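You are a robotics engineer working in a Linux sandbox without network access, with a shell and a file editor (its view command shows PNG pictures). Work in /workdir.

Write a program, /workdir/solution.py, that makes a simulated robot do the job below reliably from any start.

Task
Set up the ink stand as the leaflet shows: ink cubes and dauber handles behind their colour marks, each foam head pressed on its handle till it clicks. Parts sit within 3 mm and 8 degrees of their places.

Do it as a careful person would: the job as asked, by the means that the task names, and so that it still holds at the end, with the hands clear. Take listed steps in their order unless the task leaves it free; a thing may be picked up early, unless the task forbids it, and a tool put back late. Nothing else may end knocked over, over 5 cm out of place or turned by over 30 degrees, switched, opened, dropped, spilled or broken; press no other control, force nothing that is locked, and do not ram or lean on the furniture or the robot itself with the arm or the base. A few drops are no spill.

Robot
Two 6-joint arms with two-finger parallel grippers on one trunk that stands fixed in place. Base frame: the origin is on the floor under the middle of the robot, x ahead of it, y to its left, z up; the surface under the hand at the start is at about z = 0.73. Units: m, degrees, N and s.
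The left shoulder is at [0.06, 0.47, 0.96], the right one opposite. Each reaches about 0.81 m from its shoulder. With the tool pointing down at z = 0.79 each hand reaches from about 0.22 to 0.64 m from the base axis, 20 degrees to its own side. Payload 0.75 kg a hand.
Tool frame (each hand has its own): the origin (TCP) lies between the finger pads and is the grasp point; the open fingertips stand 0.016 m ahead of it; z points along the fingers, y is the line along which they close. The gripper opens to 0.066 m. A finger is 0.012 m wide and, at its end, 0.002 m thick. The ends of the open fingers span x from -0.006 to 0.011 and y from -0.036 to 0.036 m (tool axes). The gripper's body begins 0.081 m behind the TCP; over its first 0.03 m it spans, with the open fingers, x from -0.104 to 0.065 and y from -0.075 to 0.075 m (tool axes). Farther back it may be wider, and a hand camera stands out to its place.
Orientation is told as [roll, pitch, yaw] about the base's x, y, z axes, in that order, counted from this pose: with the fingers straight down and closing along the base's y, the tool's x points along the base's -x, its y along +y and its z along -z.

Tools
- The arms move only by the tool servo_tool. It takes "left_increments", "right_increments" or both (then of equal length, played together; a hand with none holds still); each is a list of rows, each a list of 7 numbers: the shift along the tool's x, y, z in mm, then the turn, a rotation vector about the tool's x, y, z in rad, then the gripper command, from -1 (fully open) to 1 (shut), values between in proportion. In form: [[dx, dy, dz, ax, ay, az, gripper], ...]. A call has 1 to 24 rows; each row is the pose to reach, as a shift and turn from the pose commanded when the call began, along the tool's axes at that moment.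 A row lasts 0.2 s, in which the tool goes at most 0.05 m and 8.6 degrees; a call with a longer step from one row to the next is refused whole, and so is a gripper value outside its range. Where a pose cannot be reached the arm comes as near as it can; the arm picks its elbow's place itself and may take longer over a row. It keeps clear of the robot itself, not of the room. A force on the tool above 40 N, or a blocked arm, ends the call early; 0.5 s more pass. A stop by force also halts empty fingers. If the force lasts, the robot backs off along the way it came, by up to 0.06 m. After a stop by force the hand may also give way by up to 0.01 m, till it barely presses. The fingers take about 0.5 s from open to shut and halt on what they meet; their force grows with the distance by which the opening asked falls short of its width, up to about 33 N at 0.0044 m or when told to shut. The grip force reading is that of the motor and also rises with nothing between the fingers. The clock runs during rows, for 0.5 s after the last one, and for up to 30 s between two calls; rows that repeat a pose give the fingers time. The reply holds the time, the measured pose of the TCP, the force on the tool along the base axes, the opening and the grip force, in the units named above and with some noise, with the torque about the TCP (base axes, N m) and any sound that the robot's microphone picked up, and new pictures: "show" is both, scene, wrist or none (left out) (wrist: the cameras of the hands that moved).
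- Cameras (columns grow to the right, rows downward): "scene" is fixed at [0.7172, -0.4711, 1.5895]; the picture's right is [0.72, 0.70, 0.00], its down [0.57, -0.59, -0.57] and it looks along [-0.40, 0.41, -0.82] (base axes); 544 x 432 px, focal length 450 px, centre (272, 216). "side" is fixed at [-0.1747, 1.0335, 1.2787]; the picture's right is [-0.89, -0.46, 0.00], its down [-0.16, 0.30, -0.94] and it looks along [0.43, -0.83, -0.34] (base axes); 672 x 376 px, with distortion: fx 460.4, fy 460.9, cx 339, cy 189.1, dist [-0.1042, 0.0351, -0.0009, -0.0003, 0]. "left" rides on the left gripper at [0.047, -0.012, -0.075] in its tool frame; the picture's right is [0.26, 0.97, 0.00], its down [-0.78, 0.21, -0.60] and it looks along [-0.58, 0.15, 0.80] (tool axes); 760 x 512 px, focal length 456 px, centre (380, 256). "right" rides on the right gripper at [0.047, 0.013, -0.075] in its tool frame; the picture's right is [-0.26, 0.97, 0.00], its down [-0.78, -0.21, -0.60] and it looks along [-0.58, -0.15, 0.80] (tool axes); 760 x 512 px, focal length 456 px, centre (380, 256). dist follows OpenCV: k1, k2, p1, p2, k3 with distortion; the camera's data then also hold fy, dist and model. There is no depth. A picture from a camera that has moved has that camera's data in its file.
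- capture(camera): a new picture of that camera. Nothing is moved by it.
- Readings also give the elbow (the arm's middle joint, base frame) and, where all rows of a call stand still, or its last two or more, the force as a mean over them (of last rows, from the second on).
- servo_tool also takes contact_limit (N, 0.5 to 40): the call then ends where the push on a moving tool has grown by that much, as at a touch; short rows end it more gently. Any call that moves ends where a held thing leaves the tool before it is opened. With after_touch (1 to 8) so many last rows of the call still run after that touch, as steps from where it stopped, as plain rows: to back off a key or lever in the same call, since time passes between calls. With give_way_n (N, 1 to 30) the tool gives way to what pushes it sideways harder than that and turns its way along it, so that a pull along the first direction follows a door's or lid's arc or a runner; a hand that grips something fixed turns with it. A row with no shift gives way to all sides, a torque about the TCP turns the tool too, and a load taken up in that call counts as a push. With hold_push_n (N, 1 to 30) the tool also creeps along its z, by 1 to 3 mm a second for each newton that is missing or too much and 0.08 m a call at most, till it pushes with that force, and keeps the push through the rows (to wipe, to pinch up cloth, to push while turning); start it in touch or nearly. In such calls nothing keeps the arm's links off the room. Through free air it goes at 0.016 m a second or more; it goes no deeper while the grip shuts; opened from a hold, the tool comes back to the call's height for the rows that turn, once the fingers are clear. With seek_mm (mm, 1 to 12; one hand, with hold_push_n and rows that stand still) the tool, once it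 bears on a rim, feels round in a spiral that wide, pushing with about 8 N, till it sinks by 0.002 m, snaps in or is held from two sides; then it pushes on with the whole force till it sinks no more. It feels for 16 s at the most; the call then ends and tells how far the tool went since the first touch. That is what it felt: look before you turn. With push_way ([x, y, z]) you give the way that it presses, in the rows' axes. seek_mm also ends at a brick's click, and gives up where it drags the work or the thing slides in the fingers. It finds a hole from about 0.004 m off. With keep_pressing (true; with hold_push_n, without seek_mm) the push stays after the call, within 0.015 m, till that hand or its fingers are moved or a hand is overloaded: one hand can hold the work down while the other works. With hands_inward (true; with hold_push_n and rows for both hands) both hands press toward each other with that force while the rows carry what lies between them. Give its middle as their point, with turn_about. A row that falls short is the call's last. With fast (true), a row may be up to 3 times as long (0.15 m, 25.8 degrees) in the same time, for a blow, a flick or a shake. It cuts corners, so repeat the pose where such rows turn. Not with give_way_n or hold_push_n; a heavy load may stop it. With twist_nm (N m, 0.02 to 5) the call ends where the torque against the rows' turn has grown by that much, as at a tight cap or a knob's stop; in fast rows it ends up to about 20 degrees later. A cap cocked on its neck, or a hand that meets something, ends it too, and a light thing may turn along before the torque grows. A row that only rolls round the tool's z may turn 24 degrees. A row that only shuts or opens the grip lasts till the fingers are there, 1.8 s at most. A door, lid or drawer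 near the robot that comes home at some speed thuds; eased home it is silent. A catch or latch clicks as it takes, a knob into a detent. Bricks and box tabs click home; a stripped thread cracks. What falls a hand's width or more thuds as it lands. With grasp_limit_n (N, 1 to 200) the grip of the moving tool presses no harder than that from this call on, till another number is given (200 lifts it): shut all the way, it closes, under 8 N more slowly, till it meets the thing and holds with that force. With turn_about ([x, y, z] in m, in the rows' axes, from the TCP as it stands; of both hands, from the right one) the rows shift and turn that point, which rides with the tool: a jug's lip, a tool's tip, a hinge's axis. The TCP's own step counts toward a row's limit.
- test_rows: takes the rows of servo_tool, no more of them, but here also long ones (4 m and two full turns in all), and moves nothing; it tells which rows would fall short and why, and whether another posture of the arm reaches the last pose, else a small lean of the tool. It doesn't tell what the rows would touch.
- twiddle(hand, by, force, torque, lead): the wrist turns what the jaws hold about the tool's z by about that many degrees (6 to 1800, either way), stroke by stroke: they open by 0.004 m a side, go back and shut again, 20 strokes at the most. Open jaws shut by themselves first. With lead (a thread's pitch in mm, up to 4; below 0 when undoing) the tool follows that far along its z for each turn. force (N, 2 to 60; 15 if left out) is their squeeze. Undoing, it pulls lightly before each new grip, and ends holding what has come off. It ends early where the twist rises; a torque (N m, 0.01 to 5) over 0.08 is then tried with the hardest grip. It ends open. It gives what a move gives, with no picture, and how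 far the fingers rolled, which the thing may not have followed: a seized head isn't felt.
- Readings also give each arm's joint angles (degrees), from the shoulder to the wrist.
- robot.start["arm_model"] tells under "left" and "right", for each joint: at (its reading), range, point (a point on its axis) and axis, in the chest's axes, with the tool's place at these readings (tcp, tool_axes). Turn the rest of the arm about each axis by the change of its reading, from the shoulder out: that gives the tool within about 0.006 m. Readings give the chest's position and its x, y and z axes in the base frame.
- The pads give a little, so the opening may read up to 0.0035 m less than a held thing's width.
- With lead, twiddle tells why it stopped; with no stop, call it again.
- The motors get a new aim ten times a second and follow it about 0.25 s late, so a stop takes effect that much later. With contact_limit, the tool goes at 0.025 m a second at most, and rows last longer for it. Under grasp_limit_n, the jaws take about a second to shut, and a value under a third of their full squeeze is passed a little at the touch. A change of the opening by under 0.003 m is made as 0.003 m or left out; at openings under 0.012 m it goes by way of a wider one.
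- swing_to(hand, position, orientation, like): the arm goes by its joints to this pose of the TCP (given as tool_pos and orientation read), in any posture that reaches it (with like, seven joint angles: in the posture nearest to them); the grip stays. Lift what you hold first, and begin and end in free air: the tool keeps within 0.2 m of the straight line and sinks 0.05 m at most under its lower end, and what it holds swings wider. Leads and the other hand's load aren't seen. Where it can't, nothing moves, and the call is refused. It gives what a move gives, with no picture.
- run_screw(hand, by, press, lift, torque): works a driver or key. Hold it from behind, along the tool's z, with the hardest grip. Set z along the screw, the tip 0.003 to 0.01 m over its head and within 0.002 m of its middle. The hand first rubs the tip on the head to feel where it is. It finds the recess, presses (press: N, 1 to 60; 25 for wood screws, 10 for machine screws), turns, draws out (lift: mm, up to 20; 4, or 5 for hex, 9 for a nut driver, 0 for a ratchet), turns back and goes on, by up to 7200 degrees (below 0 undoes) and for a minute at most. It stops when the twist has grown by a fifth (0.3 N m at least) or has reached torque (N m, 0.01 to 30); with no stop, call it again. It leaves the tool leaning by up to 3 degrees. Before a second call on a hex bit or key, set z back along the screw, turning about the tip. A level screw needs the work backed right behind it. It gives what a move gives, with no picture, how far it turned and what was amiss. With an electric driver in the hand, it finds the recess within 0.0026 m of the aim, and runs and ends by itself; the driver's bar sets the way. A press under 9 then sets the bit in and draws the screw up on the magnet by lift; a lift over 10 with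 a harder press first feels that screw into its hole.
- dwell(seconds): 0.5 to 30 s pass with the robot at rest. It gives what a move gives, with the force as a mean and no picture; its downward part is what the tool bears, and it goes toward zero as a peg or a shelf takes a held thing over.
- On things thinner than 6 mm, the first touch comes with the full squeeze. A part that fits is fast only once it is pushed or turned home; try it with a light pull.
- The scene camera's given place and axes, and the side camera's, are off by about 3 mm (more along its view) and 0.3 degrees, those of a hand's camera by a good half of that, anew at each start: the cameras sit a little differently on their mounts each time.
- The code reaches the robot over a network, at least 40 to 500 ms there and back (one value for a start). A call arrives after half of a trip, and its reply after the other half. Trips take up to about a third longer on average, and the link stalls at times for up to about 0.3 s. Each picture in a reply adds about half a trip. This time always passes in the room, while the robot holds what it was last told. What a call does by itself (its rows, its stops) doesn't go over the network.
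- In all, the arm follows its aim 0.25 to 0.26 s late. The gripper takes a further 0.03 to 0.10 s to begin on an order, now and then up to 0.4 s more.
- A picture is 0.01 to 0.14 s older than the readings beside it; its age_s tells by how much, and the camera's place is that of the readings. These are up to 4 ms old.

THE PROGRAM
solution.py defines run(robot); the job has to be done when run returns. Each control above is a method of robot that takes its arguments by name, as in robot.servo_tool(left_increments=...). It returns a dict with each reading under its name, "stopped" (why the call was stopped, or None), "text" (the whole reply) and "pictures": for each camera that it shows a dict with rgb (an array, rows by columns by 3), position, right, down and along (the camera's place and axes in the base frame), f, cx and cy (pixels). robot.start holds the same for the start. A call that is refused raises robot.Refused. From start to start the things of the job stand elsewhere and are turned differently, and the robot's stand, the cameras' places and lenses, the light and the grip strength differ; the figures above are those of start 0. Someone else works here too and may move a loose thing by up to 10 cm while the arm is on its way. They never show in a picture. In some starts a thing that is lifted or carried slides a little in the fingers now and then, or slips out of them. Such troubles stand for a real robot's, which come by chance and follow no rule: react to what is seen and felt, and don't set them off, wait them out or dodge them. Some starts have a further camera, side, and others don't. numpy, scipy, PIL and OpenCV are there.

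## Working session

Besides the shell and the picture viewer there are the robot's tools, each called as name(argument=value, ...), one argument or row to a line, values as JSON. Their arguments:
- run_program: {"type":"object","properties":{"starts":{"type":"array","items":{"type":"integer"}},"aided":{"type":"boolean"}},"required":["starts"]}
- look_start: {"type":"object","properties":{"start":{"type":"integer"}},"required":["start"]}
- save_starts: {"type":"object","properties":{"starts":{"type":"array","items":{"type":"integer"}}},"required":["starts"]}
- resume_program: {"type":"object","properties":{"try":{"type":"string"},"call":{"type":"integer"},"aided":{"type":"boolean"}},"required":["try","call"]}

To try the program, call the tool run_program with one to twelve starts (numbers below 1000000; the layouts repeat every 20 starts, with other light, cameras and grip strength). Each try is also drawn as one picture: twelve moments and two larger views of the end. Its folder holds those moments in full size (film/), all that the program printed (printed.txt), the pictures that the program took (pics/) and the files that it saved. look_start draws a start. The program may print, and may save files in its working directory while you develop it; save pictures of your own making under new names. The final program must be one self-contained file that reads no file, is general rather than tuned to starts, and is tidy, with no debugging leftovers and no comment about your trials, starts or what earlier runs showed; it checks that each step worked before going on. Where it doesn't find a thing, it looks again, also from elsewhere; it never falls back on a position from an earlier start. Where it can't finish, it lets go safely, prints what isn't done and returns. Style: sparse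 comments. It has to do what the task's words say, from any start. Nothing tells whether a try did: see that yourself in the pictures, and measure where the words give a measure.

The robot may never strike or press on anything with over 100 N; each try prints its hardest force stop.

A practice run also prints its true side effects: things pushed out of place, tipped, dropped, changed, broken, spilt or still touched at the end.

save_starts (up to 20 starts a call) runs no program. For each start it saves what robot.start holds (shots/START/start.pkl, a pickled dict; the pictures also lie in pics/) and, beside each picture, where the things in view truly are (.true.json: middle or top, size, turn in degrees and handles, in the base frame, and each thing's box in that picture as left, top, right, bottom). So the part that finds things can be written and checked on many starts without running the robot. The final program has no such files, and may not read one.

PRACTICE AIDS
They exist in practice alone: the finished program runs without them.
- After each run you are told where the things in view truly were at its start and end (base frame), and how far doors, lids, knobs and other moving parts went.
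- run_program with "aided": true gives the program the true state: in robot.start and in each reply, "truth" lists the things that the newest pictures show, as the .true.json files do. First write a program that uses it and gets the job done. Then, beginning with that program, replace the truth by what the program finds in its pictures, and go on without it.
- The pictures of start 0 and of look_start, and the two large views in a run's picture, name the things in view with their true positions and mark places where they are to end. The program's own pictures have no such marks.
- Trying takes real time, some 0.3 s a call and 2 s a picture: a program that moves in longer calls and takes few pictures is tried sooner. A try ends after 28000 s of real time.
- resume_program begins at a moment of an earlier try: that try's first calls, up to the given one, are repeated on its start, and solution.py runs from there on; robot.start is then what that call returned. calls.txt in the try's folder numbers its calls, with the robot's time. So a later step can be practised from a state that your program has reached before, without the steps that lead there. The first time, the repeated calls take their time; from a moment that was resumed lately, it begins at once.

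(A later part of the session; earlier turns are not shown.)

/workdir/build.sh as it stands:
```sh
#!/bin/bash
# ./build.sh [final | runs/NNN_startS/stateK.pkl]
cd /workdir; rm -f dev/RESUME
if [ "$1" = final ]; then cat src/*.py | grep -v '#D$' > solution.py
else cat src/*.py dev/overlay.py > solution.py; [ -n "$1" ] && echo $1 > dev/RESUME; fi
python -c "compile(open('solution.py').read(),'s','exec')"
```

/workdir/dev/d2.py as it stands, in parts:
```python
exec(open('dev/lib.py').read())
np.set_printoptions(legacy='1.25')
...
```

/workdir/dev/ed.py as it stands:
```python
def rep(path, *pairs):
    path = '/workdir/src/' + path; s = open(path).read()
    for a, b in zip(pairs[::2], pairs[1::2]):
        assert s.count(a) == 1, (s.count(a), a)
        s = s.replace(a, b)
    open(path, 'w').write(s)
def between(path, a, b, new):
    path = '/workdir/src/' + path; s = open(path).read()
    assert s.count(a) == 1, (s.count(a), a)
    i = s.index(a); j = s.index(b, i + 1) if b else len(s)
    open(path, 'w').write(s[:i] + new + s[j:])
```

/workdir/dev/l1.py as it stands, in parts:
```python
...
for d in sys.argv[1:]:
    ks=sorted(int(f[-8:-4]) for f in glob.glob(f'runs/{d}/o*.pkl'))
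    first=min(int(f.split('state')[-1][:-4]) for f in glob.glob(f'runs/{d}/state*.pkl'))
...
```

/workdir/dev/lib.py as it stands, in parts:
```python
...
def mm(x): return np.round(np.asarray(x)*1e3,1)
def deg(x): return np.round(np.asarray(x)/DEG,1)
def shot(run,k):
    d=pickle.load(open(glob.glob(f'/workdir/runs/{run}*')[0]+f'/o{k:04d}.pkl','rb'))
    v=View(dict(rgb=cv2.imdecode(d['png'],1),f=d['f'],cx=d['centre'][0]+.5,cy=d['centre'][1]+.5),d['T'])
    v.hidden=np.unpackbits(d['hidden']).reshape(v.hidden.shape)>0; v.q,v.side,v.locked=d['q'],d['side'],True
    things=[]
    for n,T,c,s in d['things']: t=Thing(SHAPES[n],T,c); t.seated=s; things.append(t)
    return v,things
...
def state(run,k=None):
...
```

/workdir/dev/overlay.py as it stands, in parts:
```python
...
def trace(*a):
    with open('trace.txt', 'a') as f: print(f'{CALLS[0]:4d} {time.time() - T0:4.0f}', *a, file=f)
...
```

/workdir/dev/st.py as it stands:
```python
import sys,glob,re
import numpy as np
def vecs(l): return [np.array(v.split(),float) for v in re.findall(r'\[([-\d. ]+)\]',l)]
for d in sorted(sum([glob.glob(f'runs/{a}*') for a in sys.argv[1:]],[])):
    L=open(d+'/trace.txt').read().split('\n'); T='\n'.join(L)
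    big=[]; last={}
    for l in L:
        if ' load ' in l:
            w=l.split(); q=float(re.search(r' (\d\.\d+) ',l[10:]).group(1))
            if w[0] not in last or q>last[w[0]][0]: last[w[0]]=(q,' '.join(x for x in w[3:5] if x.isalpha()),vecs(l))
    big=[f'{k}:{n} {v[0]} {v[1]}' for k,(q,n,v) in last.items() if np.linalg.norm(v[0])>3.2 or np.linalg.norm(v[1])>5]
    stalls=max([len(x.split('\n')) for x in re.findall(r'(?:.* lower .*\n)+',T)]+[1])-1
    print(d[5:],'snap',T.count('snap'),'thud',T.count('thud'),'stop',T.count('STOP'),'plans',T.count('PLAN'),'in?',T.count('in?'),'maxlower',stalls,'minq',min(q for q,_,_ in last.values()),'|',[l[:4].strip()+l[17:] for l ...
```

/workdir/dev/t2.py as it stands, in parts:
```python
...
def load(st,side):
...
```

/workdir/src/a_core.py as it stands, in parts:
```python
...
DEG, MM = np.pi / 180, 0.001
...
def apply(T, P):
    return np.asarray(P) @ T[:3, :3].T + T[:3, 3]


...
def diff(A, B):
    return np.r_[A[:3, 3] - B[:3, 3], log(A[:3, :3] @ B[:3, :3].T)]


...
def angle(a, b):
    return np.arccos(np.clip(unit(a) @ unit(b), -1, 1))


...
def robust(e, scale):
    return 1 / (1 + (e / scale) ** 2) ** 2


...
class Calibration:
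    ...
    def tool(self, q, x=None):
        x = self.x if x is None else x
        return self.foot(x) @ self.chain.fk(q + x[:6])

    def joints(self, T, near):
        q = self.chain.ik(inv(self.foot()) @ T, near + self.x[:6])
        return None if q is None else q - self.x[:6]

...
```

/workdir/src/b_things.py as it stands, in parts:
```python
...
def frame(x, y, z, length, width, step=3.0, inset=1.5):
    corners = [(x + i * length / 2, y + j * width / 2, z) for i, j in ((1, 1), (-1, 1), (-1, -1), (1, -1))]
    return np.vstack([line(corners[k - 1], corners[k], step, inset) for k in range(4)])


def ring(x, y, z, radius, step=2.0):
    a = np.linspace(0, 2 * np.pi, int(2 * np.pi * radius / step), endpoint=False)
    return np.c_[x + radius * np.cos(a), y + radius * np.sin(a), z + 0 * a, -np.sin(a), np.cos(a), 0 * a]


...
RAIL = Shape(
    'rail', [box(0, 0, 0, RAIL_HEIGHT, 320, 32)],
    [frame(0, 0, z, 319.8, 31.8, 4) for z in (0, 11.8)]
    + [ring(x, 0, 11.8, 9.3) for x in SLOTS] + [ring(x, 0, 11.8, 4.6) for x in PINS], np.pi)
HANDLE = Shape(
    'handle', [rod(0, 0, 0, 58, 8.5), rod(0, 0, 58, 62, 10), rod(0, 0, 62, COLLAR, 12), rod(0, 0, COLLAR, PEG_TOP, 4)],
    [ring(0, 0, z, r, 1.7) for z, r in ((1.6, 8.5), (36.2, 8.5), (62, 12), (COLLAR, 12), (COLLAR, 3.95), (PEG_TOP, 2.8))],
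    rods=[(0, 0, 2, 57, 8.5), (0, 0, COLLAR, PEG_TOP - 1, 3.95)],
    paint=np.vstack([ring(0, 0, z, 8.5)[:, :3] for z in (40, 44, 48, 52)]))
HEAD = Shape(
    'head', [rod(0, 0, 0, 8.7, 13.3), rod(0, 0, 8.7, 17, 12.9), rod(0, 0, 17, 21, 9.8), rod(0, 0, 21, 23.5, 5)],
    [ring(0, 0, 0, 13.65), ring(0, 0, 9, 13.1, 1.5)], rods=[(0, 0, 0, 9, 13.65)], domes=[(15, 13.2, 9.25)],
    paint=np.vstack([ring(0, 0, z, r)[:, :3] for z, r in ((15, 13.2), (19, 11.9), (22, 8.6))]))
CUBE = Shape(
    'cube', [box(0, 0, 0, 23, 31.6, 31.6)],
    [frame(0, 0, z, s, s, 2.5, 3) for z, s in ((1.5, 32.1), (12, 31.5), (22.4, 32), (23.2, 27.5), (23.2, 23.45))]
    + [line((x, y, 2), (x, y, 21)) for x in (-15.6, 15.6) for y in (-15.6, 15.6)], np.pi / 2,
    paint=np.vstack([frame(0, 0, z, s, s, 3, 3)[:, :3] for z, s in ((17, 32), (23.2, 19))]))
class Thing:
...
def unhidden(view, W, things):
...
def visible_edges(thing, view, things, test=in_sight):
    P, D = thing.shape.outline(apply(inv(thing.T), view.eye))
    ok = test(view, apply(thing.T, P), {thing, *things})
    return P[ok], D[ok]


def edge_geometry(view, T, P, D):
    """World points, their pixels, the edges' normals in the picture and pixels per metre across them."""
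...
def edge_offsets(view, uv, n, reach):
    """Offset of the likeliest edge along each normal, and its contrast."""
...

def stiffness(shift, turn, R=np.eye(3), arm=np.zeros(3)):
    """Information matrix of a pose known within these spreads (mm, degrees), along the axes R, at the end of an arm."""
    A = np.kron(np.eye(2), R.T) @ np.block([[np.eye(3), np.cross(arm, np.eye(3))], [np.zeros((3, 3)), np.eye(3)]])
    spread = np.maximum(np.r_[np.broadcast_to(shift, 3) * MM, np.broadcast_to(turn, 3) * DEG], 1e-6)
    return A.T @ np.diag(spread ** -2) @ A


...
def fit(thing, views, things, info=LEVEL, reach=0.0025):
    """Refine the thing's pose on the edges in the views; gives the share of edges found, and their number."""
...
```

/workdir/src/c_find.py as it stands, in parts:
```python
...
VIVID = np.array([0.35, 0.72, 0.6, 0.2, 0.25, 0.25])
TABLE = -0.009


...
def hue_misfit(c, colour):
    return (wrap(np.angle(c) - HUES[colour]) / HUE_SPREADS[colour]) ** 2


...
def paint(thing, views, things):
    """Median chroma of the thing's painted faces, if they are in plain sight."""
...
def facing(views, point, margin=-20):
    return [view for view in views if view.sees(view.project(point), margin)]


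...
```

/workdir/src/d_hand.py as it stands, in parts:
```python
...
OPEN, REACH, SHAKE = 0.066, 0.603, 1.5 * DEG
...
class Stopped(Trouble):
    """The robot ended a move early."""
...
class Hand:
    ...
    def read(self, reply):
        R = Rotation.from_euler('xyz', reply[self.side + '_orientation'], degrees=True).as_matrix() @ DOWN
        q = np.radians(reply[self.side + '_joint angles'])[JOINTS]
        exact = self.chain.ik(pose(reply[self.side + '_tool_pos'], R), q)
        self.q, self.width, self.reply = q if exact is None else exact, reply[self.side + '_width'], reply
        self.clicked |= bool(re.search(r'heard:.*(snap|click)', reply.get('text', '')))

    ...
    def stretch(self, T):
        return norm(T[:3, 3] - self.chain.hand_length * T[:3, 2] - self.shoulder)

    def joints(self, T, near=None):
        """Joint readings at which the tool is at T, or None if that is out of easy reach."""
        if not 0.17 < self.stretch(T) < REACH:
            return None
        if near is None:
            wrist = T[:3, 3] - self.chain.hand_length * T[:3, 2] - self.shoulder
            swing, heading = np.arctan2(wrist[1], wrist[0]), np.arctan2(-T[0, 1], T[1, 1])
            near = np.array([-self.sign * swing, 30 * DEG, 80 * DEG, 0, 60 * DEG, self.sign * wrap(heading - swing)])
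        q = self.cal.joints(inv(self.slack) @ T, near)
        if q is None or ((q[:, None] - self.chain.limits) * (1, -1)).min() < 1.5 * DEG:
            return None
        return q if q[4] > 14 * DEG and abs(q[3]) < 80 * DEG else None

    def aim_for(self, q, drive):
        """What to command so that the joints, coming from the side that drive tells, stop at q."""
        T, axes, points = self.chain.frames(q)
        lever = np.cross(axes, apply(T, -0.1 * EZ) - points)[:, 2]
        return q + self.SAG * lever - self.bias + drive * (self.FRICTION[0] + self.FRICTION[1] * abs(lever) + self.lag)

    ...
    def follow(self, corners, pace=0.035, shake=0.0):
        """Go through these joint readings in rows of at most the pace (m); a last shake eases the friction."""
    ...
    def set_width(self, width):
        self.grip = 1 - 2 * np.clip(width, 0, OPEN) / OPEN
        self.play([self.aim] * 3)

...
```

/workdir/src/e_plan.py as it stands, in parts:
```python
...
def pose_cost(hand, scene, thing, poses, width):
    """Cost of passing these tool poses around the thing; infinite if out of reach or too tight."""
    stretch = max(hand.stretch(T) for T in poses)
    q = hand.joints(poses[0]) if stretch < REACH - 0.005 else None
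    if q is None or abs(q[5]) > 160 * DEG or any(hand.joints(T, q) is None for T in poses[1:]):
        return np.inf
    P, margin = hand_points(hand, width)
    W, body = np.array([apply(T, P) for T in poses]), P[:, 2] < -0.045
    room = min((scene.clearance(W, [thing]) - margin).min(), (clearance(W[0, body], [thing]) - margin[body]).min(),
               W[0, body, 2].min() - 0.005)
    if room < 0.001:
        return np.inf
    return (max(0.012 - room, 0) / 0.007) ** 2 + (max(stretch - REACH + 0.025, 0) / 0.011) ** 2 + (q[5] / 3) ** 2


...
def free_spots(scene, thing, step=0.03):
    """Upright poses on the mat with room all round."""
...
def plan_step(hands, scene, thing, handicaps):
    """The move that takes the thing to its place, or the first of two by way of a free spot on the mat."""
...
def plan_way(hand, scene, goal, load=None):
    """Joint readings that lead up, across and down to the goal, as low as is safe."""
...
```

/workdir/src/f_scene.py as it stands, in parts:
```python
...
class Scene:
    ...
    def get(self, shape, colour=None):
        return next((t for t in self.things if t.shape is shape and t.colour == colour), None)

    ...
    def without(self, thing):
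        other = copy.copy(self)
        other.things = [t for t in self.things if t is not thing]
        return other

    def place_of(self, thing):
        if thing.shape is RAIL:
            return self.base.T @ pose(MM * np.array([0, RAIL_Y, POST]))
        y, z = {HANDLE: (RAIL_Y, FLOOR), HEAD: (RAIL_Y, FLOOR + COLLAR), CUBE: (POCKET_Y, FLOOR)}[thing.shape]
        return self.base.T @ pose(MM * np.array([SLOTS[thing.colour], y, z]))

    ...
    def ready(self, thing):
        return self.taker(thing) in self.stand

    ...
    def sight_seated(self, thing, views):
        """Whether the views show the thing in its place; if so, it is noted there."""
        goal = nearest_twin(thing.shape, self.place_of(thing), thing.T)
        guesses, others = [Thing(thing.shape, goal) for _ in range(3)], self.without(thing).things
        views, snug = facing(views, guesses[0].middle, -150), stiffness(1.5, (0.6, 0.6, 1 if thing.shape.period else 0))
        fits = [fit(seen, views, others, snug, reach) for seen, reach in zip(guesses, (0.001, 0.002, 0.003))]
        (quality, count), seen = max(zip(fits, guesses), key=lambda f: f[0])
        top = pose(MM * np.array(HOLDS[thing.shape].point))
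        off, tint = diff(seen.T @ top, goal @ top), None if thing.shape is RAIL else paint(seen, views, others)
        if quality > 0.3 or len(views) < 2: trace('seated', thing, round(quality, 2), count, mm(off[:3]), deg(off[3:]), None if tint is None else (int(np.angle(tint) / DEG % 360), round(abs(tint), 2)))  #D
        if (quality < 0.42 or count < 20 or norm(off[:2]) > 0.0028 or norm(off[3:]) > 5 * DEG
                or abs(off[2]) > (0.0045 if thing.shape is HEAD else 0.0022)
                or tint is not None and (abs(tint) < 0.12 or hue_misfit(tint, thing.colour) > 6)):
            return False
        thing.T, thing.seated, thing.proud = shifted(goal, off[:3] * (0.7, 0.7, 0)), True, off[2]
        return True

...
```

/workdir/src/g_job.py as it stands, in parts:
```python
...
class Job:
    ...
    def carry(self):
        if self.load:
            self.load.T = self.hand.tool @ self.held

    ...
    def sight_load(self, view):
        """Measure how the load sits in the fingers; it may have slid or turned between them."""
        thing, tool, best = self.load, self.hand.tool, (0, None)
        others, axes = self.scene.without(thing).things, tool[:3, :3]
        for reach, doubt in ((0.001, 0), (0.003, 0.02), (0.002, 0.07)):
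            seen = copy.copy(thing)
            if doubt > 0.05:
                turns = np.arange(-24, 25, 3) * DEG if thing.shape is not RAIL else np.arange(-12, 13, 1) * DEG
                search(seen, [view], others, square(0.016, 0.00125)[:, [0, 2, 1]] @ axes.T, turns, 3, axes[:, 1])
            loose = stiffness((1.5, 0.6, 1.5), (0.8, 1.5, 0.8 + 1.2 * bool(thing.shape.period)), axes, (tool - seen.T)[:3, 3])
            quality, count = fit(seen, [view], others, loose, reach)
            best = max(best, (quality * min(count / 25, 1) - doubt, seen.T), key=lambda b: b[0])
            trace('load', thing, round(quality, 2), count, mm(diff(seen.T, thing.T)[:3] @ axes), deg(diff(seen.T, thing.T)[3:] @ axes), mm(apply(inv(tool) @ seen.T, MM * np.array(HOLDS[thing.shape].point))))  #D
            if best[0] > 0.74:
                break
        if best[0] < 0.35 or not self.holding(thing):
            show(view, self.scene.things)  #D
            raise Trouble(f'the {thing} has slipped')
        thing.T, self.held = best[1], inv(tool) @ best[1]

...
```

View /workdir/v/a.png

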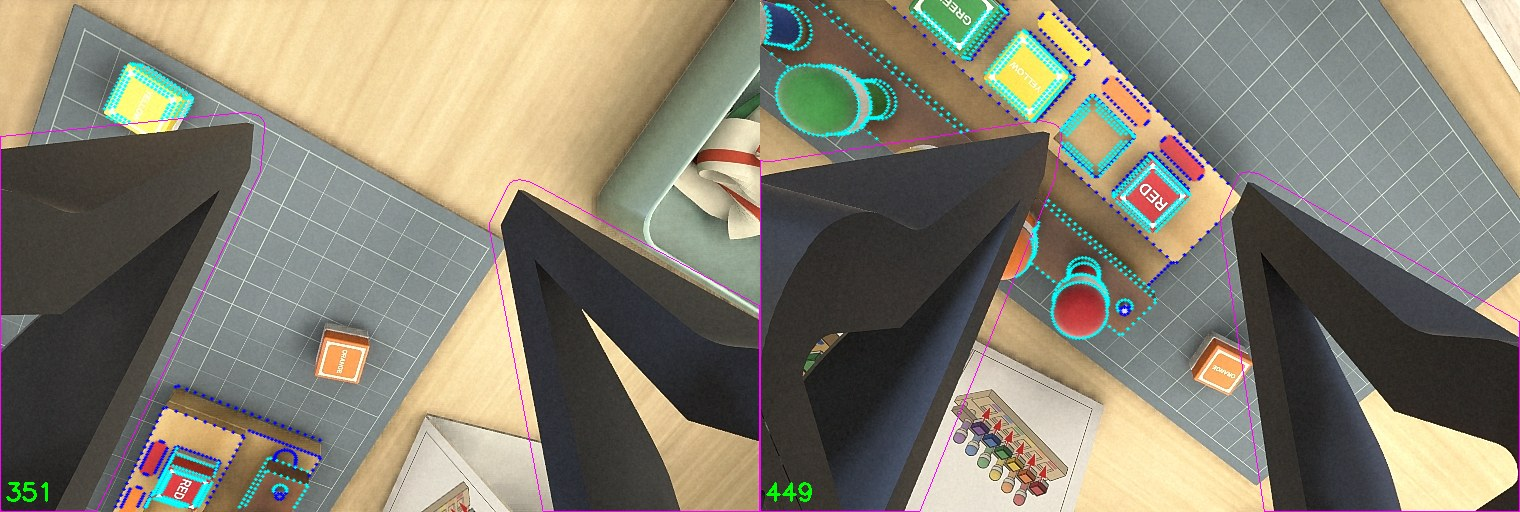

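```bash
cd /workdir && cat > dev/f1.py <<'E'
exec(open('dev/lib.py').read())
rng=np.random.default_rng(0); out=[]
WHITE={CUBE:frame(0,0,23.2,25.5,25.5,2,2)[:,:3]*MM, HEAD:np.vstack([ring(0,0,z,13.6)[:,:3] for z in (3,6)])*MM}
for d in sys.argv[1:]:
    ks=sorted(int(f[-8:-4]) for f in glob.glob(f'runs/{d}/o*.pkl'))
    for k in ks[8::2]:
        v,things=shot(d,k); S=Scene(); S.things=things
        if S.base is None or S.get(RAIL) is None or not S.get(RAIL).seated: continue
        for shape,colour in itertools.product((HANDLE,HEAD,CUBE),(0,1,2,4)):
            t=S.get(shape,colour)
            if t is None or not S.ready(t): continue
            goal=S.place_of(t)
            if not t.seated and norm((t.T-goal)[:2,3])<0.05: continue
            if shape is HANDLE and S.get(HEAD,colour) and norm((S.get(HEAD,colour).T-goal)[:2,3])<0.03 and not t.seated: continue
            g=[Thing(shape,goal) for _ in range(3)]; others=S.without(t).things
            if not facing([v],g[0].middle,-150): continue
            snug=stiffness(1.5,(0.6,0.6,1 if shape.period else 0))
            fits=[fit(s,[v],others,snug,r) for s,r in zip(g,(0.001,0.002,0.003))]
            (q,n),seen=max(zip(fits,g),key=lambda f:f[0])
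            if n<20: continue
            tint=paint(seen,[v],others); off=diff(seen.T,goal)
            taker=S.taker(t); P,D=visible_edges(taker,v,others); hid=~unhidden(v,apply(taker.T,P),[seen]); bare=np.nan
            if hid.sum()>=5:
                W,uv,nn,_=edge_geometry(v,taker.T,P[hid],D[hid]); e,st=edge_offsets(v,uv,nn,3); bare=np.mean(st*robust(e,3))
            out.append((d,k,shape.name,colour,t.seated,q,n,tint,bare,hid.sum(),off))
pickle.dump(out,open('v/f1_%s.pkl'%sys.argv[1],'wb'))
E
(python dev/f1.py 023_start53 023_start50 023_start63 022_start40 &  python dev/f1.py 023_start57 023_start61 022_start44 022_start49; wait) 2>&1 | tail -5
cat > dev/f2.py <<'E'
exec(open('dev/lib.py').read())
np.set_printoptions(precision=2,legacy='1.25')
R=sum([pickle.load(open(f,'rb')) for f in glob.glob('v/f1_*.pkl')],[])
for name in ('handle','head','cube'):
    for seated in (True,False):
        for lo,hi in ((20,50),(50,100),(100,1000)):
            S=[r for r in R if r[2]==name and r[4]==seated and lo<=r[6]<hi]
            if not S: continue
            pc=[0,2,10,50] if seated else [50,90,98,100]
            print(name,seated,lo,len(S),'q',np.percentile([r[5] for r in S],pc),'bare',np.nanpercentile([r[8] for r in S],[100-p for p in pc]),'sat(or)',np.percentile([abs(r[7]) for r in S if r[7] is not None and r[3]==1] or [0],pc))
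E
python dev/f2.py
```

```text
handle True 20 65 q [0.34 0.46 0.54 0.73] bare [0.46 0.46 0.44 0.18] sat(or) [1.2  1.2  1.21 1.3 ]
handle True 50 145 q [0.54 0.56 0.59 0.7 ] bare [0.49 0.44 0.36 0.13] sat(or) [1.07 1.08 1.11 1.43]
handle True 100 52 q [0.53 0.59 0.62 0.74] bare [0.52 0.44 0.31 0.12] sat(or) [1.09 1.11 1.14 1.3 ]
handle False 20 8 q [0.18 0.34 0.4  0.42] bare [0.78 0.44 0.38 0.36] sat(or) [0.33 0.5  0.54 0.55]
handle False 50 14 q [0.16 0.29 0.34 0.35] bare [0.71 0.41 0.34 0.32] sat(or) [0.35 0.35 0.35 0.35]
handle False 100 15 q [0.19 0.33 0.34 0.34] bare [0.89 0.83 0.72 0.68] sat(or) [0.37 0.38 0.38 0.38]
head True 20 20 q [0.59 0.6  0.61 0.73] bare [0.24 0.22 0.19 0.1 ] sat(or) [0.46 0.46 0.47 0.49]
head True 50 96 q [0.68 0.69 0.71 0.78] bare [0.34 0.32 0.25 0.13] sat(or) [0.66 0.66 0.69 0.82]
head False 20 24 q [0.27 0.47 0.5  0.5 ] bare [0.61 0.27 0.14 0.05] sat(or) [0.22 0.35 0.35 0.35]
head False 50 37 q [0.21 0.35 0.59 0.62] bare [0.64 0.52 0.38 0.3 ] sat(or) [0.31 0.47 0.55 0.57]
cube True 20 8 q [0.34 0.39 0.58 0.75] bare [0.57 0.57 0.55 0.48] sat(or) [0.65 0.66 0.7  0.9 ]
cube True 50 38 q [0.08 0.11 0.64 0.73] bare [0.91 0.89 0.49 0.17] sat(or) [0.37 0.39 0.48 1.12]
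cube True 100 87 q [0.12 0.17 0.7  0.82] bare [0.96 0.92 0.67 0.34] sat(or) [0.38 0.39 0.48 0.96]
cube False 20 32 q [0.25 0.45 0.48 0.5 ] bare [0.89 0.53 0.36 0.32] sat(or) [0.6 0.6 0.6 0.6]
cube False 50 96 q [0.2  0.32 0.44 0.48] bare [0.91 0.75 0.54 0.26] sat(or) [0.51 0.62 0.88 1.02]
cube False 100 162 q [0.22 0.31 0.51 0.58] bare [0.87 0.77 0.72 0.35] sat(or) [0.57 0.63 0.65 0.66]
```

```bash
cd /workdir && cat > dev/f2.py <<'E'
exec(open('dev/lib.py').read())
np.set_printoptions(precision=2,legacy='1.25')
R=sum([pickle.load(open(f,'rb')) for f in glob.glob('v/f1_*.pkl')],[])
for name in ('handle','head','cube'):
    for seated in (True,False):
        for lo,hi in ((20,45),(45,1000)):
            S=[r for r in R if r[2]==name and (r[4] and not (r[0]=='023_start53' and name=='cube' and r[3]==1))==seated and lo<=r[6]<hi]
            if not S: continue
            pc=[0,2,10,50] if seated else [50,90,98,100]
            print(name,seated,lo,len(S),'q',np.percentile([r[5] for r in S],pc),*[np.percentile([r[5]-k*np.nan_to_num(r[8],nan=0.3) for r in S],pc) for k in (0.25,0.5)])
for r in R:
    if not r[4] and r[5]>0.5: print(r[:4],round(r[5],2),r[6],None if r[7] is None else (int(np.angle(r[7])/DEG),round(abs(r[7]),2)),round(r[8],2),mm(r[10][:3]))
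E
python dev/f2.py
```

```text
handle True 20 51 q [0.34 0.45 0.54 0.74] [0.27 0.38 0.46 0.66] [0.19 0.3  0.36 0.58]
handle True 45 211 q [0.47 0.55 0.59 0.71] [0.46 0.51 0.56 0.66] [0.36 0.43 0.5  0.61]
handle False 20 6 q [0.18 0.31 0.4  0.42] [0.11 0.2  0.25 0.26] [0.03 0.08 0.1  0.1 ]
handle False 45 31 q [0.17 0.32 0.34 0.35] [-0.01  0.09  0.13  0.16] [-0.19 -0.07 -0.05 -0.04]
head True 20 13 q [0.59 0.6  0.61 0.72] [0.59 0.59 0.61 0.68] [0.58 0.58 0.58 0.64]
head True 45 103 q [0.66 0.68 0.71 0.78] [0.62 0.66 0.68 0.75] [0.57 0.61 0.64 0.71]
head False 20 18 q [0.27 0.49 0.5  0.5 ] [0.18 0.31 0.33 0.34] [0.07 0.17 0.23 0.25]
head False 45 43 q [0.22 0.36 0.58 0.62] [0.06 0.18 0.38 0.41] [-0.09  0.04  0.17  0.2 ]
cube True 20 7 q [0.34 0.38 0.54 0.74] [0.26 0.3  0.47 0.65] [0.19 0.22 0.35 0.53]
cube True 45 118 q [0.61 0.65 0.68 0.81] [0.54 0.57 0.64 0.73] [0.41 0.48 0.55 0.65]
cube False 20 28 q [0.25 0.46 0.67 0.88] [0.17 0.37 0.58 0.81] [0.07 0.29 0.5  0.73]
cube False 45 270 q [0.22 0.31 0.49 0.58] [0.   0.14 0.28 0.35] [-0.21 -0.04  0.13  0.2 ]
('023_start63', 97, 'cube', 1) 0.52 167 (62, 0.66) 0.86 [-1.2 -1.5  0.7]
('023_start63', 226, 'cube', 0) 0.52 156 (-116, 0.36) 0.93 [1.5 0.1 1.4]
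('023_start63', 226, 'cube', 1) 0.58 155 (59, 0.56) 0.91 [ 0.3  0.1 -0.1]
('023_start63', 226, 'cube', 2) 0.51 154 (65, 0.69) 0.88 [ 2.   0.4 -0.8]
('023_start63', 297, 'head', 0) 0.5 36 None 0.79 [0.5 1.  0.2]
('022_start40', 96, 'head', 1) 0.57 90 (59, 0.45) 0.82 [1.  0.6 0.4]
('023_start57', 107, 'head', 1) 0.62 90 (56, 0.57) 0.83 [ 0.8 -0.3  0.5]
('022_start49', 268, 'head', 4) 0.5 24 (164, 0.0) 0.77 [ 0.3 -1.3 -0. ]
```

```bash
cd /workdir && cat > /tmp/t.py <<'E'
exec(open('dev/lib.py').read())
job=state('023_start57',235); S=job.scene; t=S.get(HEAD,2)
p=plan_step(job.hands,S,t,{}); T=p.start@p.grasp; print(p.cost,deg(p.hand.joints(T)),p.hand.stretch(T))
job=state('023_start63',427); S=job.scene; t=S.get(CUBE,4); print(mm(t.T[:3,3]),[mm(T[:2,3]) for T in free_spots(S,t)[::2]][:60],mm(S.bounds))
E
python /tmp/t.py
```

```text
2.689373778952477 [ 30.7  24.9 127.7 -68.2  14.1  95.5] 0.3170651645583462
[ 481.5 -295.     0. ] [array([ 279.6, -298.8]), array([ 279.6, -239.8]), array([ 279.6, -180.8]), array([ 279.6, -121.8]), array([279.6, 143.7]), array([279.6, 202.7]), array([279.6, 261.6]), array([279.6, 320.6]), array([ 308.6, -298.8]), array([ 308.6, -269.3]), array([ 308.6, -239.8]), array([ 308.6, -210.3]), array([ 308.6, -180.8]), array([ 308.6, -151.3]), array([ 308.6, -121.8]), array([308.6, 173.2]), array([308.6, 202.7]), array([308.6, 232.1]), array([308.6, 261.6]), array([308.6, 291.1]), array([ 337.6, -298.8]), array([ 337.6, -269.3]), array([ 337.6, -239.8]), array([337.6, 173.2]), array([337.6, 202.7]), array([337.6, 232.1]), array([337.6, 261.6]), array([337.6, 291.1]), array([337.6, 320.6]), array([ 366.5, -328.2]), array([ 366.5, -298.8]), array([ 366.5, -269.3]), array([ 366.5, -239.8]), array([366.5, 173.2]), array([366.5, 202.7]), array([366.5, 232.1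]), array([366.5, 261.6]), array([366.5, 291.1]), array([ 395.5, -357.7]), array([ 395.5, -328.2]), array([ 395.5, -298.8]), array([ 395.5, -269.3]), array([ 395.5, -239.8]), array([395.5, 202.7]), array([395.5, 232.1]), array([395.5, 261.6]), array([395.5, 291.1]), array([395.5, 320.6]), array([ 424.5, -328.2]), array([ 424.5, -298.8]), array([ 424.5, -269.3]), array([ 424.5, -239.8]), array([424.5, 173.2]), array([424.5, 202.7]), array([424.5, 232.1]), array([424.5, 261.6]), array([424.5, 291.1]), array([ 453.4, -357.7]), array([ 453.4, -328.2]), array([ 453.4, -298.8])] [[ 261.6 -375.7]
 [ 500.4  338.6]]
```

```bash
cd /workdir && cat > /tmp/e.py <<'E'
exec(open('/workdir/dev/ed.py').read())
rep('b_things.py',
"def stiffness(shift",
'''def laid_bare(thing, views, things, cover):
    """The share of the thing's edges that are found where the cover should hide them."""
    found = [np.full(3, 0.3)]
    for view in views:
        P, D = visible_edges(thing, view, things)
        covered = ~unhidden(view, apply(thing.T, P), [cover])
        if covered.any():
            e, strength = edge_offsets(view, *edge_geometry(view, thing.T, P[covered], D[covered])[1:3], 3)
            found.append(strength * robust(e, 3))
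    return np.concatenate(found).mean()


def stiffness(shift''')
between('f_scene.py',"        if quality > 0.3 or len(views) < 2: trace","            return False\n        thing.T, thing.seated",
'''        surety = quality * min(count / 45, 1) - 0.5 * laid_bare(self.taker(thing) or self.base, views, others, seen)
        if quality > 0.3 or len(views) < 2: trace('seated', thing, round(quality, 2), count, mm(off[:3]), deg(off[3:]), None if tint is None else (int(np.angle(tint) / DEG % 360), round(abs(tint), 2)), 'sure', round(surety, 2))  #D
        if (surety < 0.3 or norm(off[:2]) > 0.0028 or norm(off[3:]) > 5 * DEG
                or abs(off[2]) > (0.0045 if thing.shape is HEAD else 0.0022)
                or tint is not None and (abs(tint) < 0.12 or hue_misfit(tint, thing.colour) > 6)):
''')
between('d_hand.py',"        if q is None or ((q[:, None]","    def aim_for",
'''        return q if q is not None and self.leeway(q) > 0 else None

    def leeway(self, q):
        """How far the joints are from their stops, and the wrist from lining up."""
        stops = ((q[:, None] - self.chain.limits) * (1, -1)).min()
        return min(stops - 1.5 * DEG, q[4] - 14 * DEG, 80 * DEG - abs(q[3]))

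''')
rep('e_plan.py',
"""    return (max(0.012 - room, 0) / 0.007) ** 2 + (max(stretch - REACH + 0.025, 0) / 0.011) ** 2 + (q[5] / 3) ** 2""",
"""    wants = (0.012 - room) / 0.007, (stretch - REACH + 0.025) / 0.011, 1.5 - hand.leeway(q) / (2 * DEG), abs(q[5]) / 3
    return np.sum(np.maximum(wants, 0) ** 2)""")
rep('g_job.py',
"""        for reach, doubt in ((0.001, 0), (0.003, 0.02), (0.002, 0.07)):
            seen = copy.copy(thing)
            if doubt > 0.05:
""","""        for reach, wide in ((0.001, False), (0.003, False), (0.002, True)):
            seen = copy.copy(thing)
            if wide:
""",
"""            best = max(best, (quality * min(count / 25, 1) - doubt, seen.T), key=lambda b: b[0])
""","""            doubt = 0.03 * wide + 8 * norm(seen.middle - thing.middle)
            best = max(best, (quality * min(count / 25, 1) - doubt, seen.T), key=lambda b: b[0])
""",
"if best[0] > 0.74:","if best[0] > 0.73:")
rep('c_find.py',"TABLE = -0.009\n","")
E
python /tmp/e.py; sed -i 's/q=float(re.search(r.. (\\d\\.\\d+) ., *l\[10:\]).group(1))/&/' dev/st.py; python - <<'E'
s=open('/workdir/dev/st.py').read()
s=s.replace("if w[0] not in last or q>last[w[0]][0]:","q-=0.008*np.linalg.norm(vecs(l)[0])\n            if w[0] not in last or q>last[w[0]][0]:")
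s=s.replace("'minq',min(q for q,_,_ in last.values()),","'minq',round(min(q for q,_,_ in last.values()),2),'sure',sorted(float(x) for x in re.findall(r'sure (\\S+)',T))[:3],")
open('/workdir/dev/st.py','w').write(s)
E
./build.sh && python dev/lint.py | tail -4; (python dev/d2.py 019_start21 019_start23 019_start27 020_start24 020_start25 > v/p1.txt &  python dev/d2.py 021_start3{1,2,5,7,8} > v/p2.txt; wait); cat v/p1.txt v/p2.txt
```

```text
unused globals ['PLAYS', 'SHOWN', '_init', 'shape']
unknown attrs ['Refused', '__module__', 'as_matrix', 'as_rotvec', 'exists', 'servo_tool', 'step', 'swing_to']
unused methods/attrs ['persistent_id', 'persistent_load']
long lines [415, 721, 741, 1065, 1291, 1548, 1570, 1704, 1707, 1767, 1835, 1867, 1870, 1871, 1877, 1908]
21 17s drag[-25   0]. r2.6/t15/583 | l5.3/t38/592 [.]r2.9/t30/586 r2.4/t30/581 . . . | l5.0/t38/588 [.]r2.8/t30/582 [.]r2.0/t21/586 . . . | l5.8/t38/585 [.]r3.1/t21/581 [.]r2.3/t15/576 . . .
23 44s . | [.]. . . . . . | [.]. l2.5/t26/575 . . . . | [.]r2.8/t0/504 [.]r2.9/t0/532 [.]r2.8/t0/562 r3.8/t8/574 [.]l2.6/t0/568 [.]l2.6/t0/561
27 12s drag[-25   0]r2.4/t26/581 r7.9/t34/590 drag[-17   0]. | . l2.9/t30/583 l5.4/t34/586 r2.6/t30/584 . . | . l3.3/t30/580 [.]r4.3/t38/583 r3.0/t30/580 . . | . l2.3/t15/582 l6.7/t30/581 r3.0/t21/581 r2.2/t15/564 .
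24 13s . | r2.9/t34/578 [.]. . . . . | l3.4/t34/579 [.]. [.]. . . . | r5.2/t30/583 [.]r2.0/t8/584 [.]. . . .
25 13s drag[-17 -17]. r2.1/t21/581 | . l2.5/t30/578 [.]r2.3/t30/575 . . . | . l3.0/t26/587 [.]r2.5/t26/585 . . . | . l2.3/t15/581 [.]r3.1/t21/580 . . .
31 8s drag[-17  17]. r3.0/t21/584 | . . l3.0/t30/585 . . . | . . l3.9/t30/582 r2.2/t26/576 . . | . . l3.7/t15/590 r2.3/t15/582 . .
32 15s . | . [.]. . . . . | . [.]. [.]. . . . | l2.2/t15/580 [.]. [.]. . . .
35 10s r2.8/t21/581 | . l2.3/t26/585 [.]r2.5/t30/583 . . . | . l2.5/t26/583 [.]r2.7/t30/580 . . . | . l2.3/t15/580 [.]r3.4/t21/583 . . .
37 6s . | . . l2.2/t26/583 . . . | . . l2.7/t26/580 . . . | . . [.]. . . .
38 14s l4.0/t15/538 | . . . . . . | . . . . . . | . . . . . .
```

```bash
cd /workdir && cat >> dev/overlay.py <<'E'
if os.path.exists('/workdir/dev/DROP'):
    DROPS = {}
    _travel = Job.travel
    def _t(self, goal):
        key = self.load and (self.load.shape.name, self.load.colour)
        if key not in DROPS: return _travel(self, goal)
        self.carry()
        path = plan_way(self.hand, self.scene, goal, self.load)
        self.hand.follow(path[:max(2, int(DROPS.pop(key) * len(path)))], 0.025)
        trace('FORCED DROP', key, mm(self.hand.tool[:3, 3]))
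        self.hand.set_width(self.hand.width + 0.008); self.hand.set_width(0)
        raise Stopped('the held thing left the tool')
    Job.travel = _t
    _run2 = run
    def run(robot):
        rng = np.random.default_rng(int(robot.start['pictures']['scene']['rgb'].sum()))
        for name in open('/workdir/dev/DROP').read().split():
            DROPS[name, int(rng.integers(6))] = rng.uniform(0.1, 1)
        _run2(robot)
E
echo "head cube cube handle" > dev/DROP; ./build.sh
```

```text
(no output)
```

run_program(
  starts=[22,26,33,36],
)

```text
start 22: the program ran to its end; ended at 1353 s after 673 calls; force stops 0; side effects: none; picture: runs/024_start22/film.png
truly, at the start (base frame, m): ink stand base middle [0.425, -0.028, 0.765], turned -90.0 degrees; dauber rail middle [0.29, -0.028, 0.745], turned -90.0 degrees; ink cube middle [0.274, 0.248, 0.75], turned -83.0 degrees; dauber handle middle [0.378, 0.18, 0.775], turned -90.0 degrees; ink cube middle [0.47, 0.311, 0.75], turned -83.0 degrees; dauber handle middle [0.475, 0.248, 0.775], turned -90.0 degrees; ink cube middle [0.284, 0.313, 0.75], turned -95.0 degrees; dauber handle middle [0.288, 0.18, 0.775], turned -90.0 degrees; ink cube middle [0.374, -0.306, 0.75], turned -82.0 degrees; dauber handle middle [0.467, -0.37, 0.775], turned -90.0 degrees; ink cube middle [0.477, -0.303, 0.75], turned -103.0 degrees; dauber handle middle [0.281, -0.3, 0.775], turned -90.0 degrees; ink cube middle [0.283, -0.367, 0.75], turned -95.0 degrees; dauber handle middle [0.374, -0.367, 0.775], turned -90.0 degrees; foam head middle [0.476, 0.179, 0.751], turned -90.0 degrees; foam head middle [0.369, 0.247, 0.751], turned -90.0 degrees
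truly, at the end (base frame, m): ink stand base middle [0.425, -0.028, 0.765], turned -90.0 degrees; dauber rail middle [0.461, -0.028, 0.781], turned -90.0 degrees; ink cube middle [0.401, 0.087, 0.768], turned -90.0 degrees; dauber handle middle [0.46, 0.088, 0.793], turned -86.0 degrees; ink cube middle [0.402, 0.04, 0.768], turned -90.0 degrees; dauber handle middle [0.462, 0.041, 0.793], turned -93.0 degrees; ink cube middle [0.401, -0.005, 0.768], turned -90.0 degrees; dauber handle middle [0.461, -0.005, 0.793], turned -100.0 degrees; ink cube middle [0.401, -0.051, 0.768], turned -90.0 degrees; dauber handle middle [0.461, -0.051, 0.793], turned -81.0 degrees; ink cube middle [0.402, -0.097, 0.768], turned -90.0 degrees; dauber handle middle [0.416, -0.13, 0.775], turned -77.0 degrees; ink cube middle [0.401, -0.161, 0.78], turned -131.0 degrees; dauber handle middle [0.461, -0.143, 0.793], turned -98.0 degrees; foam head middle [0.46, 0.088, 0.835], turned -76.0 degrees; foam head middle [0.302, 0.194, 0.753], turned -122.0 degrees
the held thing left the tool
the held thing left the tool
the orange head is not where it was
the green cube is not where it was
the held thing left the tool
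the held thing left the tool
Not done: blue handle, orange head, blue head, purple cube

start 26: the program ran to its end; ended at 1198 s after 617 calls; force stops 1, the hardest at 44 N; side effects: none; picture: runs/024_start26/film.png
truly, at the start (base frame, m): ink stand base middle [0.48, -0.02, 0.765], turned -90.0 degrees; dauber rail middle [0.345, -0.02, 0.745], turned -90.0 degrees; ink cube middle [0.329, 0.256, 0.75], turned -83.0 degrees; dauber handle middle [0.432, 0.188, 0.775], turned -90.0 degrees; ink cube middle [0.524, 0.319, 0.75], turned -83.0 degrees; dauber handle middle [0.53, 0.256, 0.775], turned -90.0 degrees; ink cube middle [0.339, 0.321, 0.75], turned -95.0 degrees; dauber handle middle [0.343, 0.189, 0.775], turned -90.0 degrees; ink cube middle [0.429, -0.298, 0.75], turned -82.0 degrees; dauber handle middle [0.521, -0.362, 0.775], turned -90.0 degrees; ink cube middle [0.531, -0.295, 0.75], turned -103.0 degrees; dauber handle middle [0.336, -0.292, 0.775], turned -90.0 degrees; ink cube middle [0.338, -0.359, 0.75], turned -95.0 degrees; dauber handle middle [0.429, -0.359, 0.775], turned -90.0 degrees; foam head middle [0.531, 0.187, 0.751], turned -90.0 degrees; foam head middle [0.424, 0.255, 0.751], turned -90.0 degrees
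truly, at the end (base frame, m): ink stand base middle [0.48, -0.02, 0.765], turned -90.0 degrees; dauber rail middle [0.516, -0.02, 0.781], turned -90.0 degrees; ink cube middle [0.456, 0.095, 0.768], turned -90.0 degrees; dauber handle middle [0.517, 0.095, 0.793], turned -87.0 degrees; ink cube middle [0.456, 0.049, 0.768], turned -90.0 degrees; dauber handle middle [0.517, 0.049, 0.793], turned -110.0 degrees; ink cube middle [0.457, 0.002, 0.768], turned -90.0 degrees; dauber handle middle [0.36, 0.16, 0.75], turned -62.0 degrees; ink cube middle [0.457, -0.042, 0.768], turned -90.0 degrees; dauber handle middle [0.516, -0.044, 0.793], turned -78.0 degrees; ink cube middle [0.457, -0.088, 0.768], turned -90.0 degrees; dauber handle middle [0.516, -0.089, 0.793], turned -79.0 degrees; ink cube middle [0.453, -0.248, 0.75], turned -32.0 degrees; dauber handle middle [0.516, -0.135, 0.793], turned -75.0 degrees; foam head middle [0.517, 0.095, 0.835], turned -63.0 degrees; foam head middle [0.517, 0.049, 0.835], turned -127.0 degrees
the held thing left the tool
the held thing left the tool
the red cube is not in the fingers
the held thing left the tool
something has been moved
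the red cube is not in the fingers
something has been moved
the left hand was stopped: stopped in row 1 (left hand): the force on the tool passed its limit at 44 N (the readings are from after the stop); the commanded pose is now the measured one
Not done: yellow handle, yellow head, purple cube

start 33: the program ran to its end; ended at 1087 s after 519 calls; force stops 0; side effects: none; picture: runs/024_start33/film.png
truly, at the start (base frame, m): ink stand base middle [0.43, -0.029, 0.765], turned -90.0 degrees; dauber rail middle [0.295, -0.03, 0.745], turned -90.0 degrees; ink cube middle [0.277, 0.245, 0.75], turned -83.0 degrees; dauber handle middle [0.381, 0.178, 0.775], turned -90.0 degrees; ink cube middle [0.472, 0.31, 0.75], turned -83.0 degrees; dauber handle middle [0.477, 0.247, 0.775], turned -90.0 degrees; ink cube middle [0.286, 0.311, 0.75], turned -95.0 degrees; dauber handle middle [0.291, 0.178, 0.775], turned -90.0 degrees; ink cube middle [0.38, -0.307, 0.75], turned -82.0 degrees; dauber handle middle [0.473, -0.371, 0.775], turned -90.0 degrees; ink cube middle [0.483, -0.304, 0.75], turned -102.0 degrees; dauber handle middle [0.287, -0.302, 0.775], turned -90.0 degrees; ink cube middle [0.29, -0.369, 0.75], turned -95.0 degrees; dauber handle middle [0.381, -0.369, 0.775], turned -90.0 degrees; foam head middle [0.479, 0.178, 0.751], turned -90.0 degrees; foam head middle [0.356, 0.232, 0.751], turned -177.0 degrees
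truly, at the end (base frame, m): ink stand base middle [0.43, -0.029, 0.765], turned -90.0 degrees; dauber rail middle [0.466, -0.029, 0.781], turned -90.0 degrees; ink cube middle [0.405, 0.085, 0.768], turned -90.0 degrees; dauber handle middle [0.465, 0.086, 0.793], turned -99.0 degrees; ink cube middle [0.405, 0.039, 0.768], turned -90.0 degrees; dauber handle middle [0.465, 0.04, 0.793], turned -98.0 degrees; ink cube middle [0.405, -0.007, 0.768], turned -90.0 degrees; dauber handle middle [0.466, -0.006, 0.793], turned -83.0 degrees; ink cube middle [0.406, -0.052, 0.768], turned -89.0 degrees; dauber handle middle [0.467, -0.052, 0.793], turned -79.0 degrees; ink cube middle [0.406, -0.099, 0.768], turned -89.0 degrees; dauber handle middle [0.466, -0.099, 0.793], turned -75.0 degrees; ink cube middle [0.406, -0.144, 0.768], turned -89.0 degrees; dauber handle middle [0.466, -0.145, 0.793], turned -76.0 degrees; foam head middle [0.543, 0.125, 0.742], turned -122.0 degrees; foam head middle [0.356, 0.232, 0.751], turned -177.0 degrees
the held thing left the tool
the held thing left the tool
no way to take the orange head to its place
the yellow head is not where it was
no way to take the orange head to its place
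no way to take the orange head to its place
the held thing left the tool
Not done: red head, orange head

start 36: the program ran to its end; ended at 1753 s after 799 calls; force stops 5, the hardest at 43 N; side effects: none; picture: runs/024_start36/film.png
truly, at the start (base frame, m): ink stand base middle [0.429, -0.029, 0.765], turned -90.0 degrees; dauber rail middle [0.294, -0.029, 0.745], turned -90.0 degrees; ink cube middle [0.277, 0.247, 0.75], turned -83.0 degrees; dauber handle middle [0.394, 0.182, 0.775], turned -177.0 degrees; ink cube middle [0.473, 0.311, 0.75], turned -83.0 degrees; dauber handle middle [0.478, 0.247, 0.775], turned -90.0 degrees; ink cube middle [0.287, 0.312, 0.75], turned -95.0 degrees; dauber handle middle [0.291, 0.18, 0.775], turned -90.0 degrees; ink cube middle [0.378, -0.306, 0.75], turned -82.0 degrees; dauber handle middle [0.47, -0.37, 0.775], turned -90.0 degrees; ink cube middle [0.494, -0.3, 0.75], turned -15.0 degrees; dauber handle middle [0.285, -0.301, 0.775], turned -90.0 degrees; ink cube middle [0.287, -0.368, 0.75], turned -95.0 degrees; dauber handle middle [0.378, -0.368, 0.775], turned -90.0 degrees; foam head middle [0.479, 0.178, 0.751], turned -90.0 degrees; foam head middle [0.372, 0.247, 0.751], turned -90.0 degrees
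truly, at the end (base frame, m): ink stand base middle [0.43, -0.03, 0.765], turned -90.0 degrees; dauber rail middle [0.467, -0.03, 0.781], turned -90.0 degrees; ink cube middle [0.316, 0.107, 0.755], turned -179.0 degrees; dauber handle middle [0.467, 0.084, 0.793], turned 173.0 degrees; ink cube middle [0.427, 0.075, 0.775], turned 76.0 degrees; dauber handle middle [0.466, 0.039, 0.793], turned -107.0 degrees; ink cube middle [0.407, -0.008, 0.768], turned -90.0 degrees; dauber handle middle [0.467, -0.008, 0.793], turned -99.0 degrees; ink cube middle [0.406, -0.052, 0.768], turned -90.0 degrees; dauber handle middle [0.467, -0.053, 0.793], turned -80.0 degrees; ink cube middle [0.406, -0.098, 0.768], turned 0.0 degrees; dauber handle middle [0.332, -0.181, 0.75], turned 25.0 degrees; ink cube middle [0.406, -0.145, 0.768], turned -90.0 degrees; dauber handle middle [0.467, -0.145, 0.793], turned -81.0 degrees; foam head middle [0.467, 0.084, 0.835], turned -85.0 degrees; foam head middle [0.466, 0.039, 0.835], turned -98.0 degrees
the held thing left the tool
the held thing left the tool
the held thing left the tool
the held thing left the tool
the red cube cannot be put there as it is held
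the red cube does not go in
the red cube cannot be put there as it is held
the red cube cannot be put there as it is held
the red cube cannot be put there as it is held
the red cube cannot be put there as it is held
Giving up: the hand could not be freed
Not done: blue handle, blue head, purple head, red cube, orange cube
```

```bash
cd /workdir && for d in runs/024*; do echo $d; grep -E "FORCED|TROUBLE|thud|STOP" $d/trace.txt | cut -c1-130; done
```

```text
runs/024_start22
 156  272 FORCED DROP ('handle', 4) [ 448.5 -135.9  166.6]
 158  275 TROUBLE the held thing left the tool
 287  497 FORCED DROP ('head', 1) [453.8 101.4 145.7]
 289  501 TROUBLE the held thing left the tool
 419  752 TROUBLE the orange head is not where it was
 519  954 TROUBLE the green cube is not where it was
 534  981 FORCED DROP ('cube', 4) [ 443.3 -167.5  154.5]
 536  985 TROUBLE the held thing left the tool
 550 1011 FORCED DROP ('cube', 5) [ 408.4 -154.3   93.6]
 552 1014 TROUBLE the held thing left the tool
runs/024_start26
 101  169 FORCED DROP ('handle', 2) [489.9  22.6 163.3]
 103  172 TROUBLE the held thing left the tool
 333  564 FORCED DROP ('head', 5) [ 396.1 -181.7  114.2]
 334  565 SOUND ['heard: thud']
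 335  566 TROUBLE the held thing left the tool
 373  635 TROUBLE the red cube is not in the fingers
 467  790 FORCED DROP ('cube', 5) [ 438.6 -189.    96.4]
 469  792 TROUBLE the held thing left the tool
 509  889 TROUBLE something has been moved
 555 1019 TROUBLE the red cube is not in the fingers
 564 1035 TROUBLE something has been moved
 580 1067 STOP stopped in row 1 (left hand): the force on the tool passed its limit at 44 N (the readings are from after the stop)
 580 1067 TROUBLE the left hand was stopped: stopped in row 1 (left hand): the force on the tool passed its limit at 44 N (the rea
runs/024_start33
 168  290 FORCED DROP ('handle', 5) [ 414.7 -314.2  140. ]
 170  295 TROUBLE the held thing left the tool
 206  357 FORCED DROP ('head', 0) [476.9 129.5 118.5]
 208  361 TROUBLE the held thing left the tool
 251  469 TROUBLE the yellow head is not where it was
 386  794 FORCED DROP ('cube', 0) [309.3 223.1  95. ]
 388  796 TROUBLE the held thing left the tool
runs/024_start36
 150  267 FORCED DROP ('handle', 4) [ 350.  -229.   175.6]
 151  270 SOUND ['heard: thud']
 152  271 TROUBLE the held thing left the tool
 346  617 FORCED DROP ('head', 5) [ 366.1 -184.3  118. ]
 348  620 TROUBLE the held thing left the tool
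 432  792 FORCED DROP ('cube', 0) [347.5 138.2 100.1]
 434  794 TROUBLE the held thing left the tool
 448  816 FORCED DROP ('cube', 1) [388.9  26.4 153.4]
 449  818 SOUND ['heard: thud']
 450  819 TROUBLE the held thing left the tool
 583 1153 STOP stopped in row 4 (left hand): the force on the tool passed its limit at 40 N (the readings are from after the stop)
 586 1165 TROUBLE the red cube cannot be put there as it is held
 699 1528 STOP stopped in row 5 (left hand): the force on the tool passed its limit at 41 N (the readings are from after the stop)
 707 1562 STOP stopped in row 4 (left hand): the force on the tool passed its limit at 41 N (the readings are from after the stop)
 712 1580 STOP stopped in row 3 (left hand): the force on the tool passed its limit at 43 N (the readings are from after the stop)
 716 1596 STOP stopped in row 6 (left hand): the force on the tool passed its limit at 40 N (the readings are from after the stop)
 718 1602 TROUBLE the red cube does not go in
 772 1799 TROUBLE the red cube cannot be put there as it is held
 781 1830 TROUBLE the red cube cannot be put there as it is held
 788 1847 TROUBLE the red cube cannot be put there as it is held
 794 1865 TROUBLE the red cube cannot be put there as it is held
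 795 1868 SOUND ['heard: thud']
```

```bash
cd /workdir && rm dev/DROP && ./build.sh
```

```text
(no output)
```

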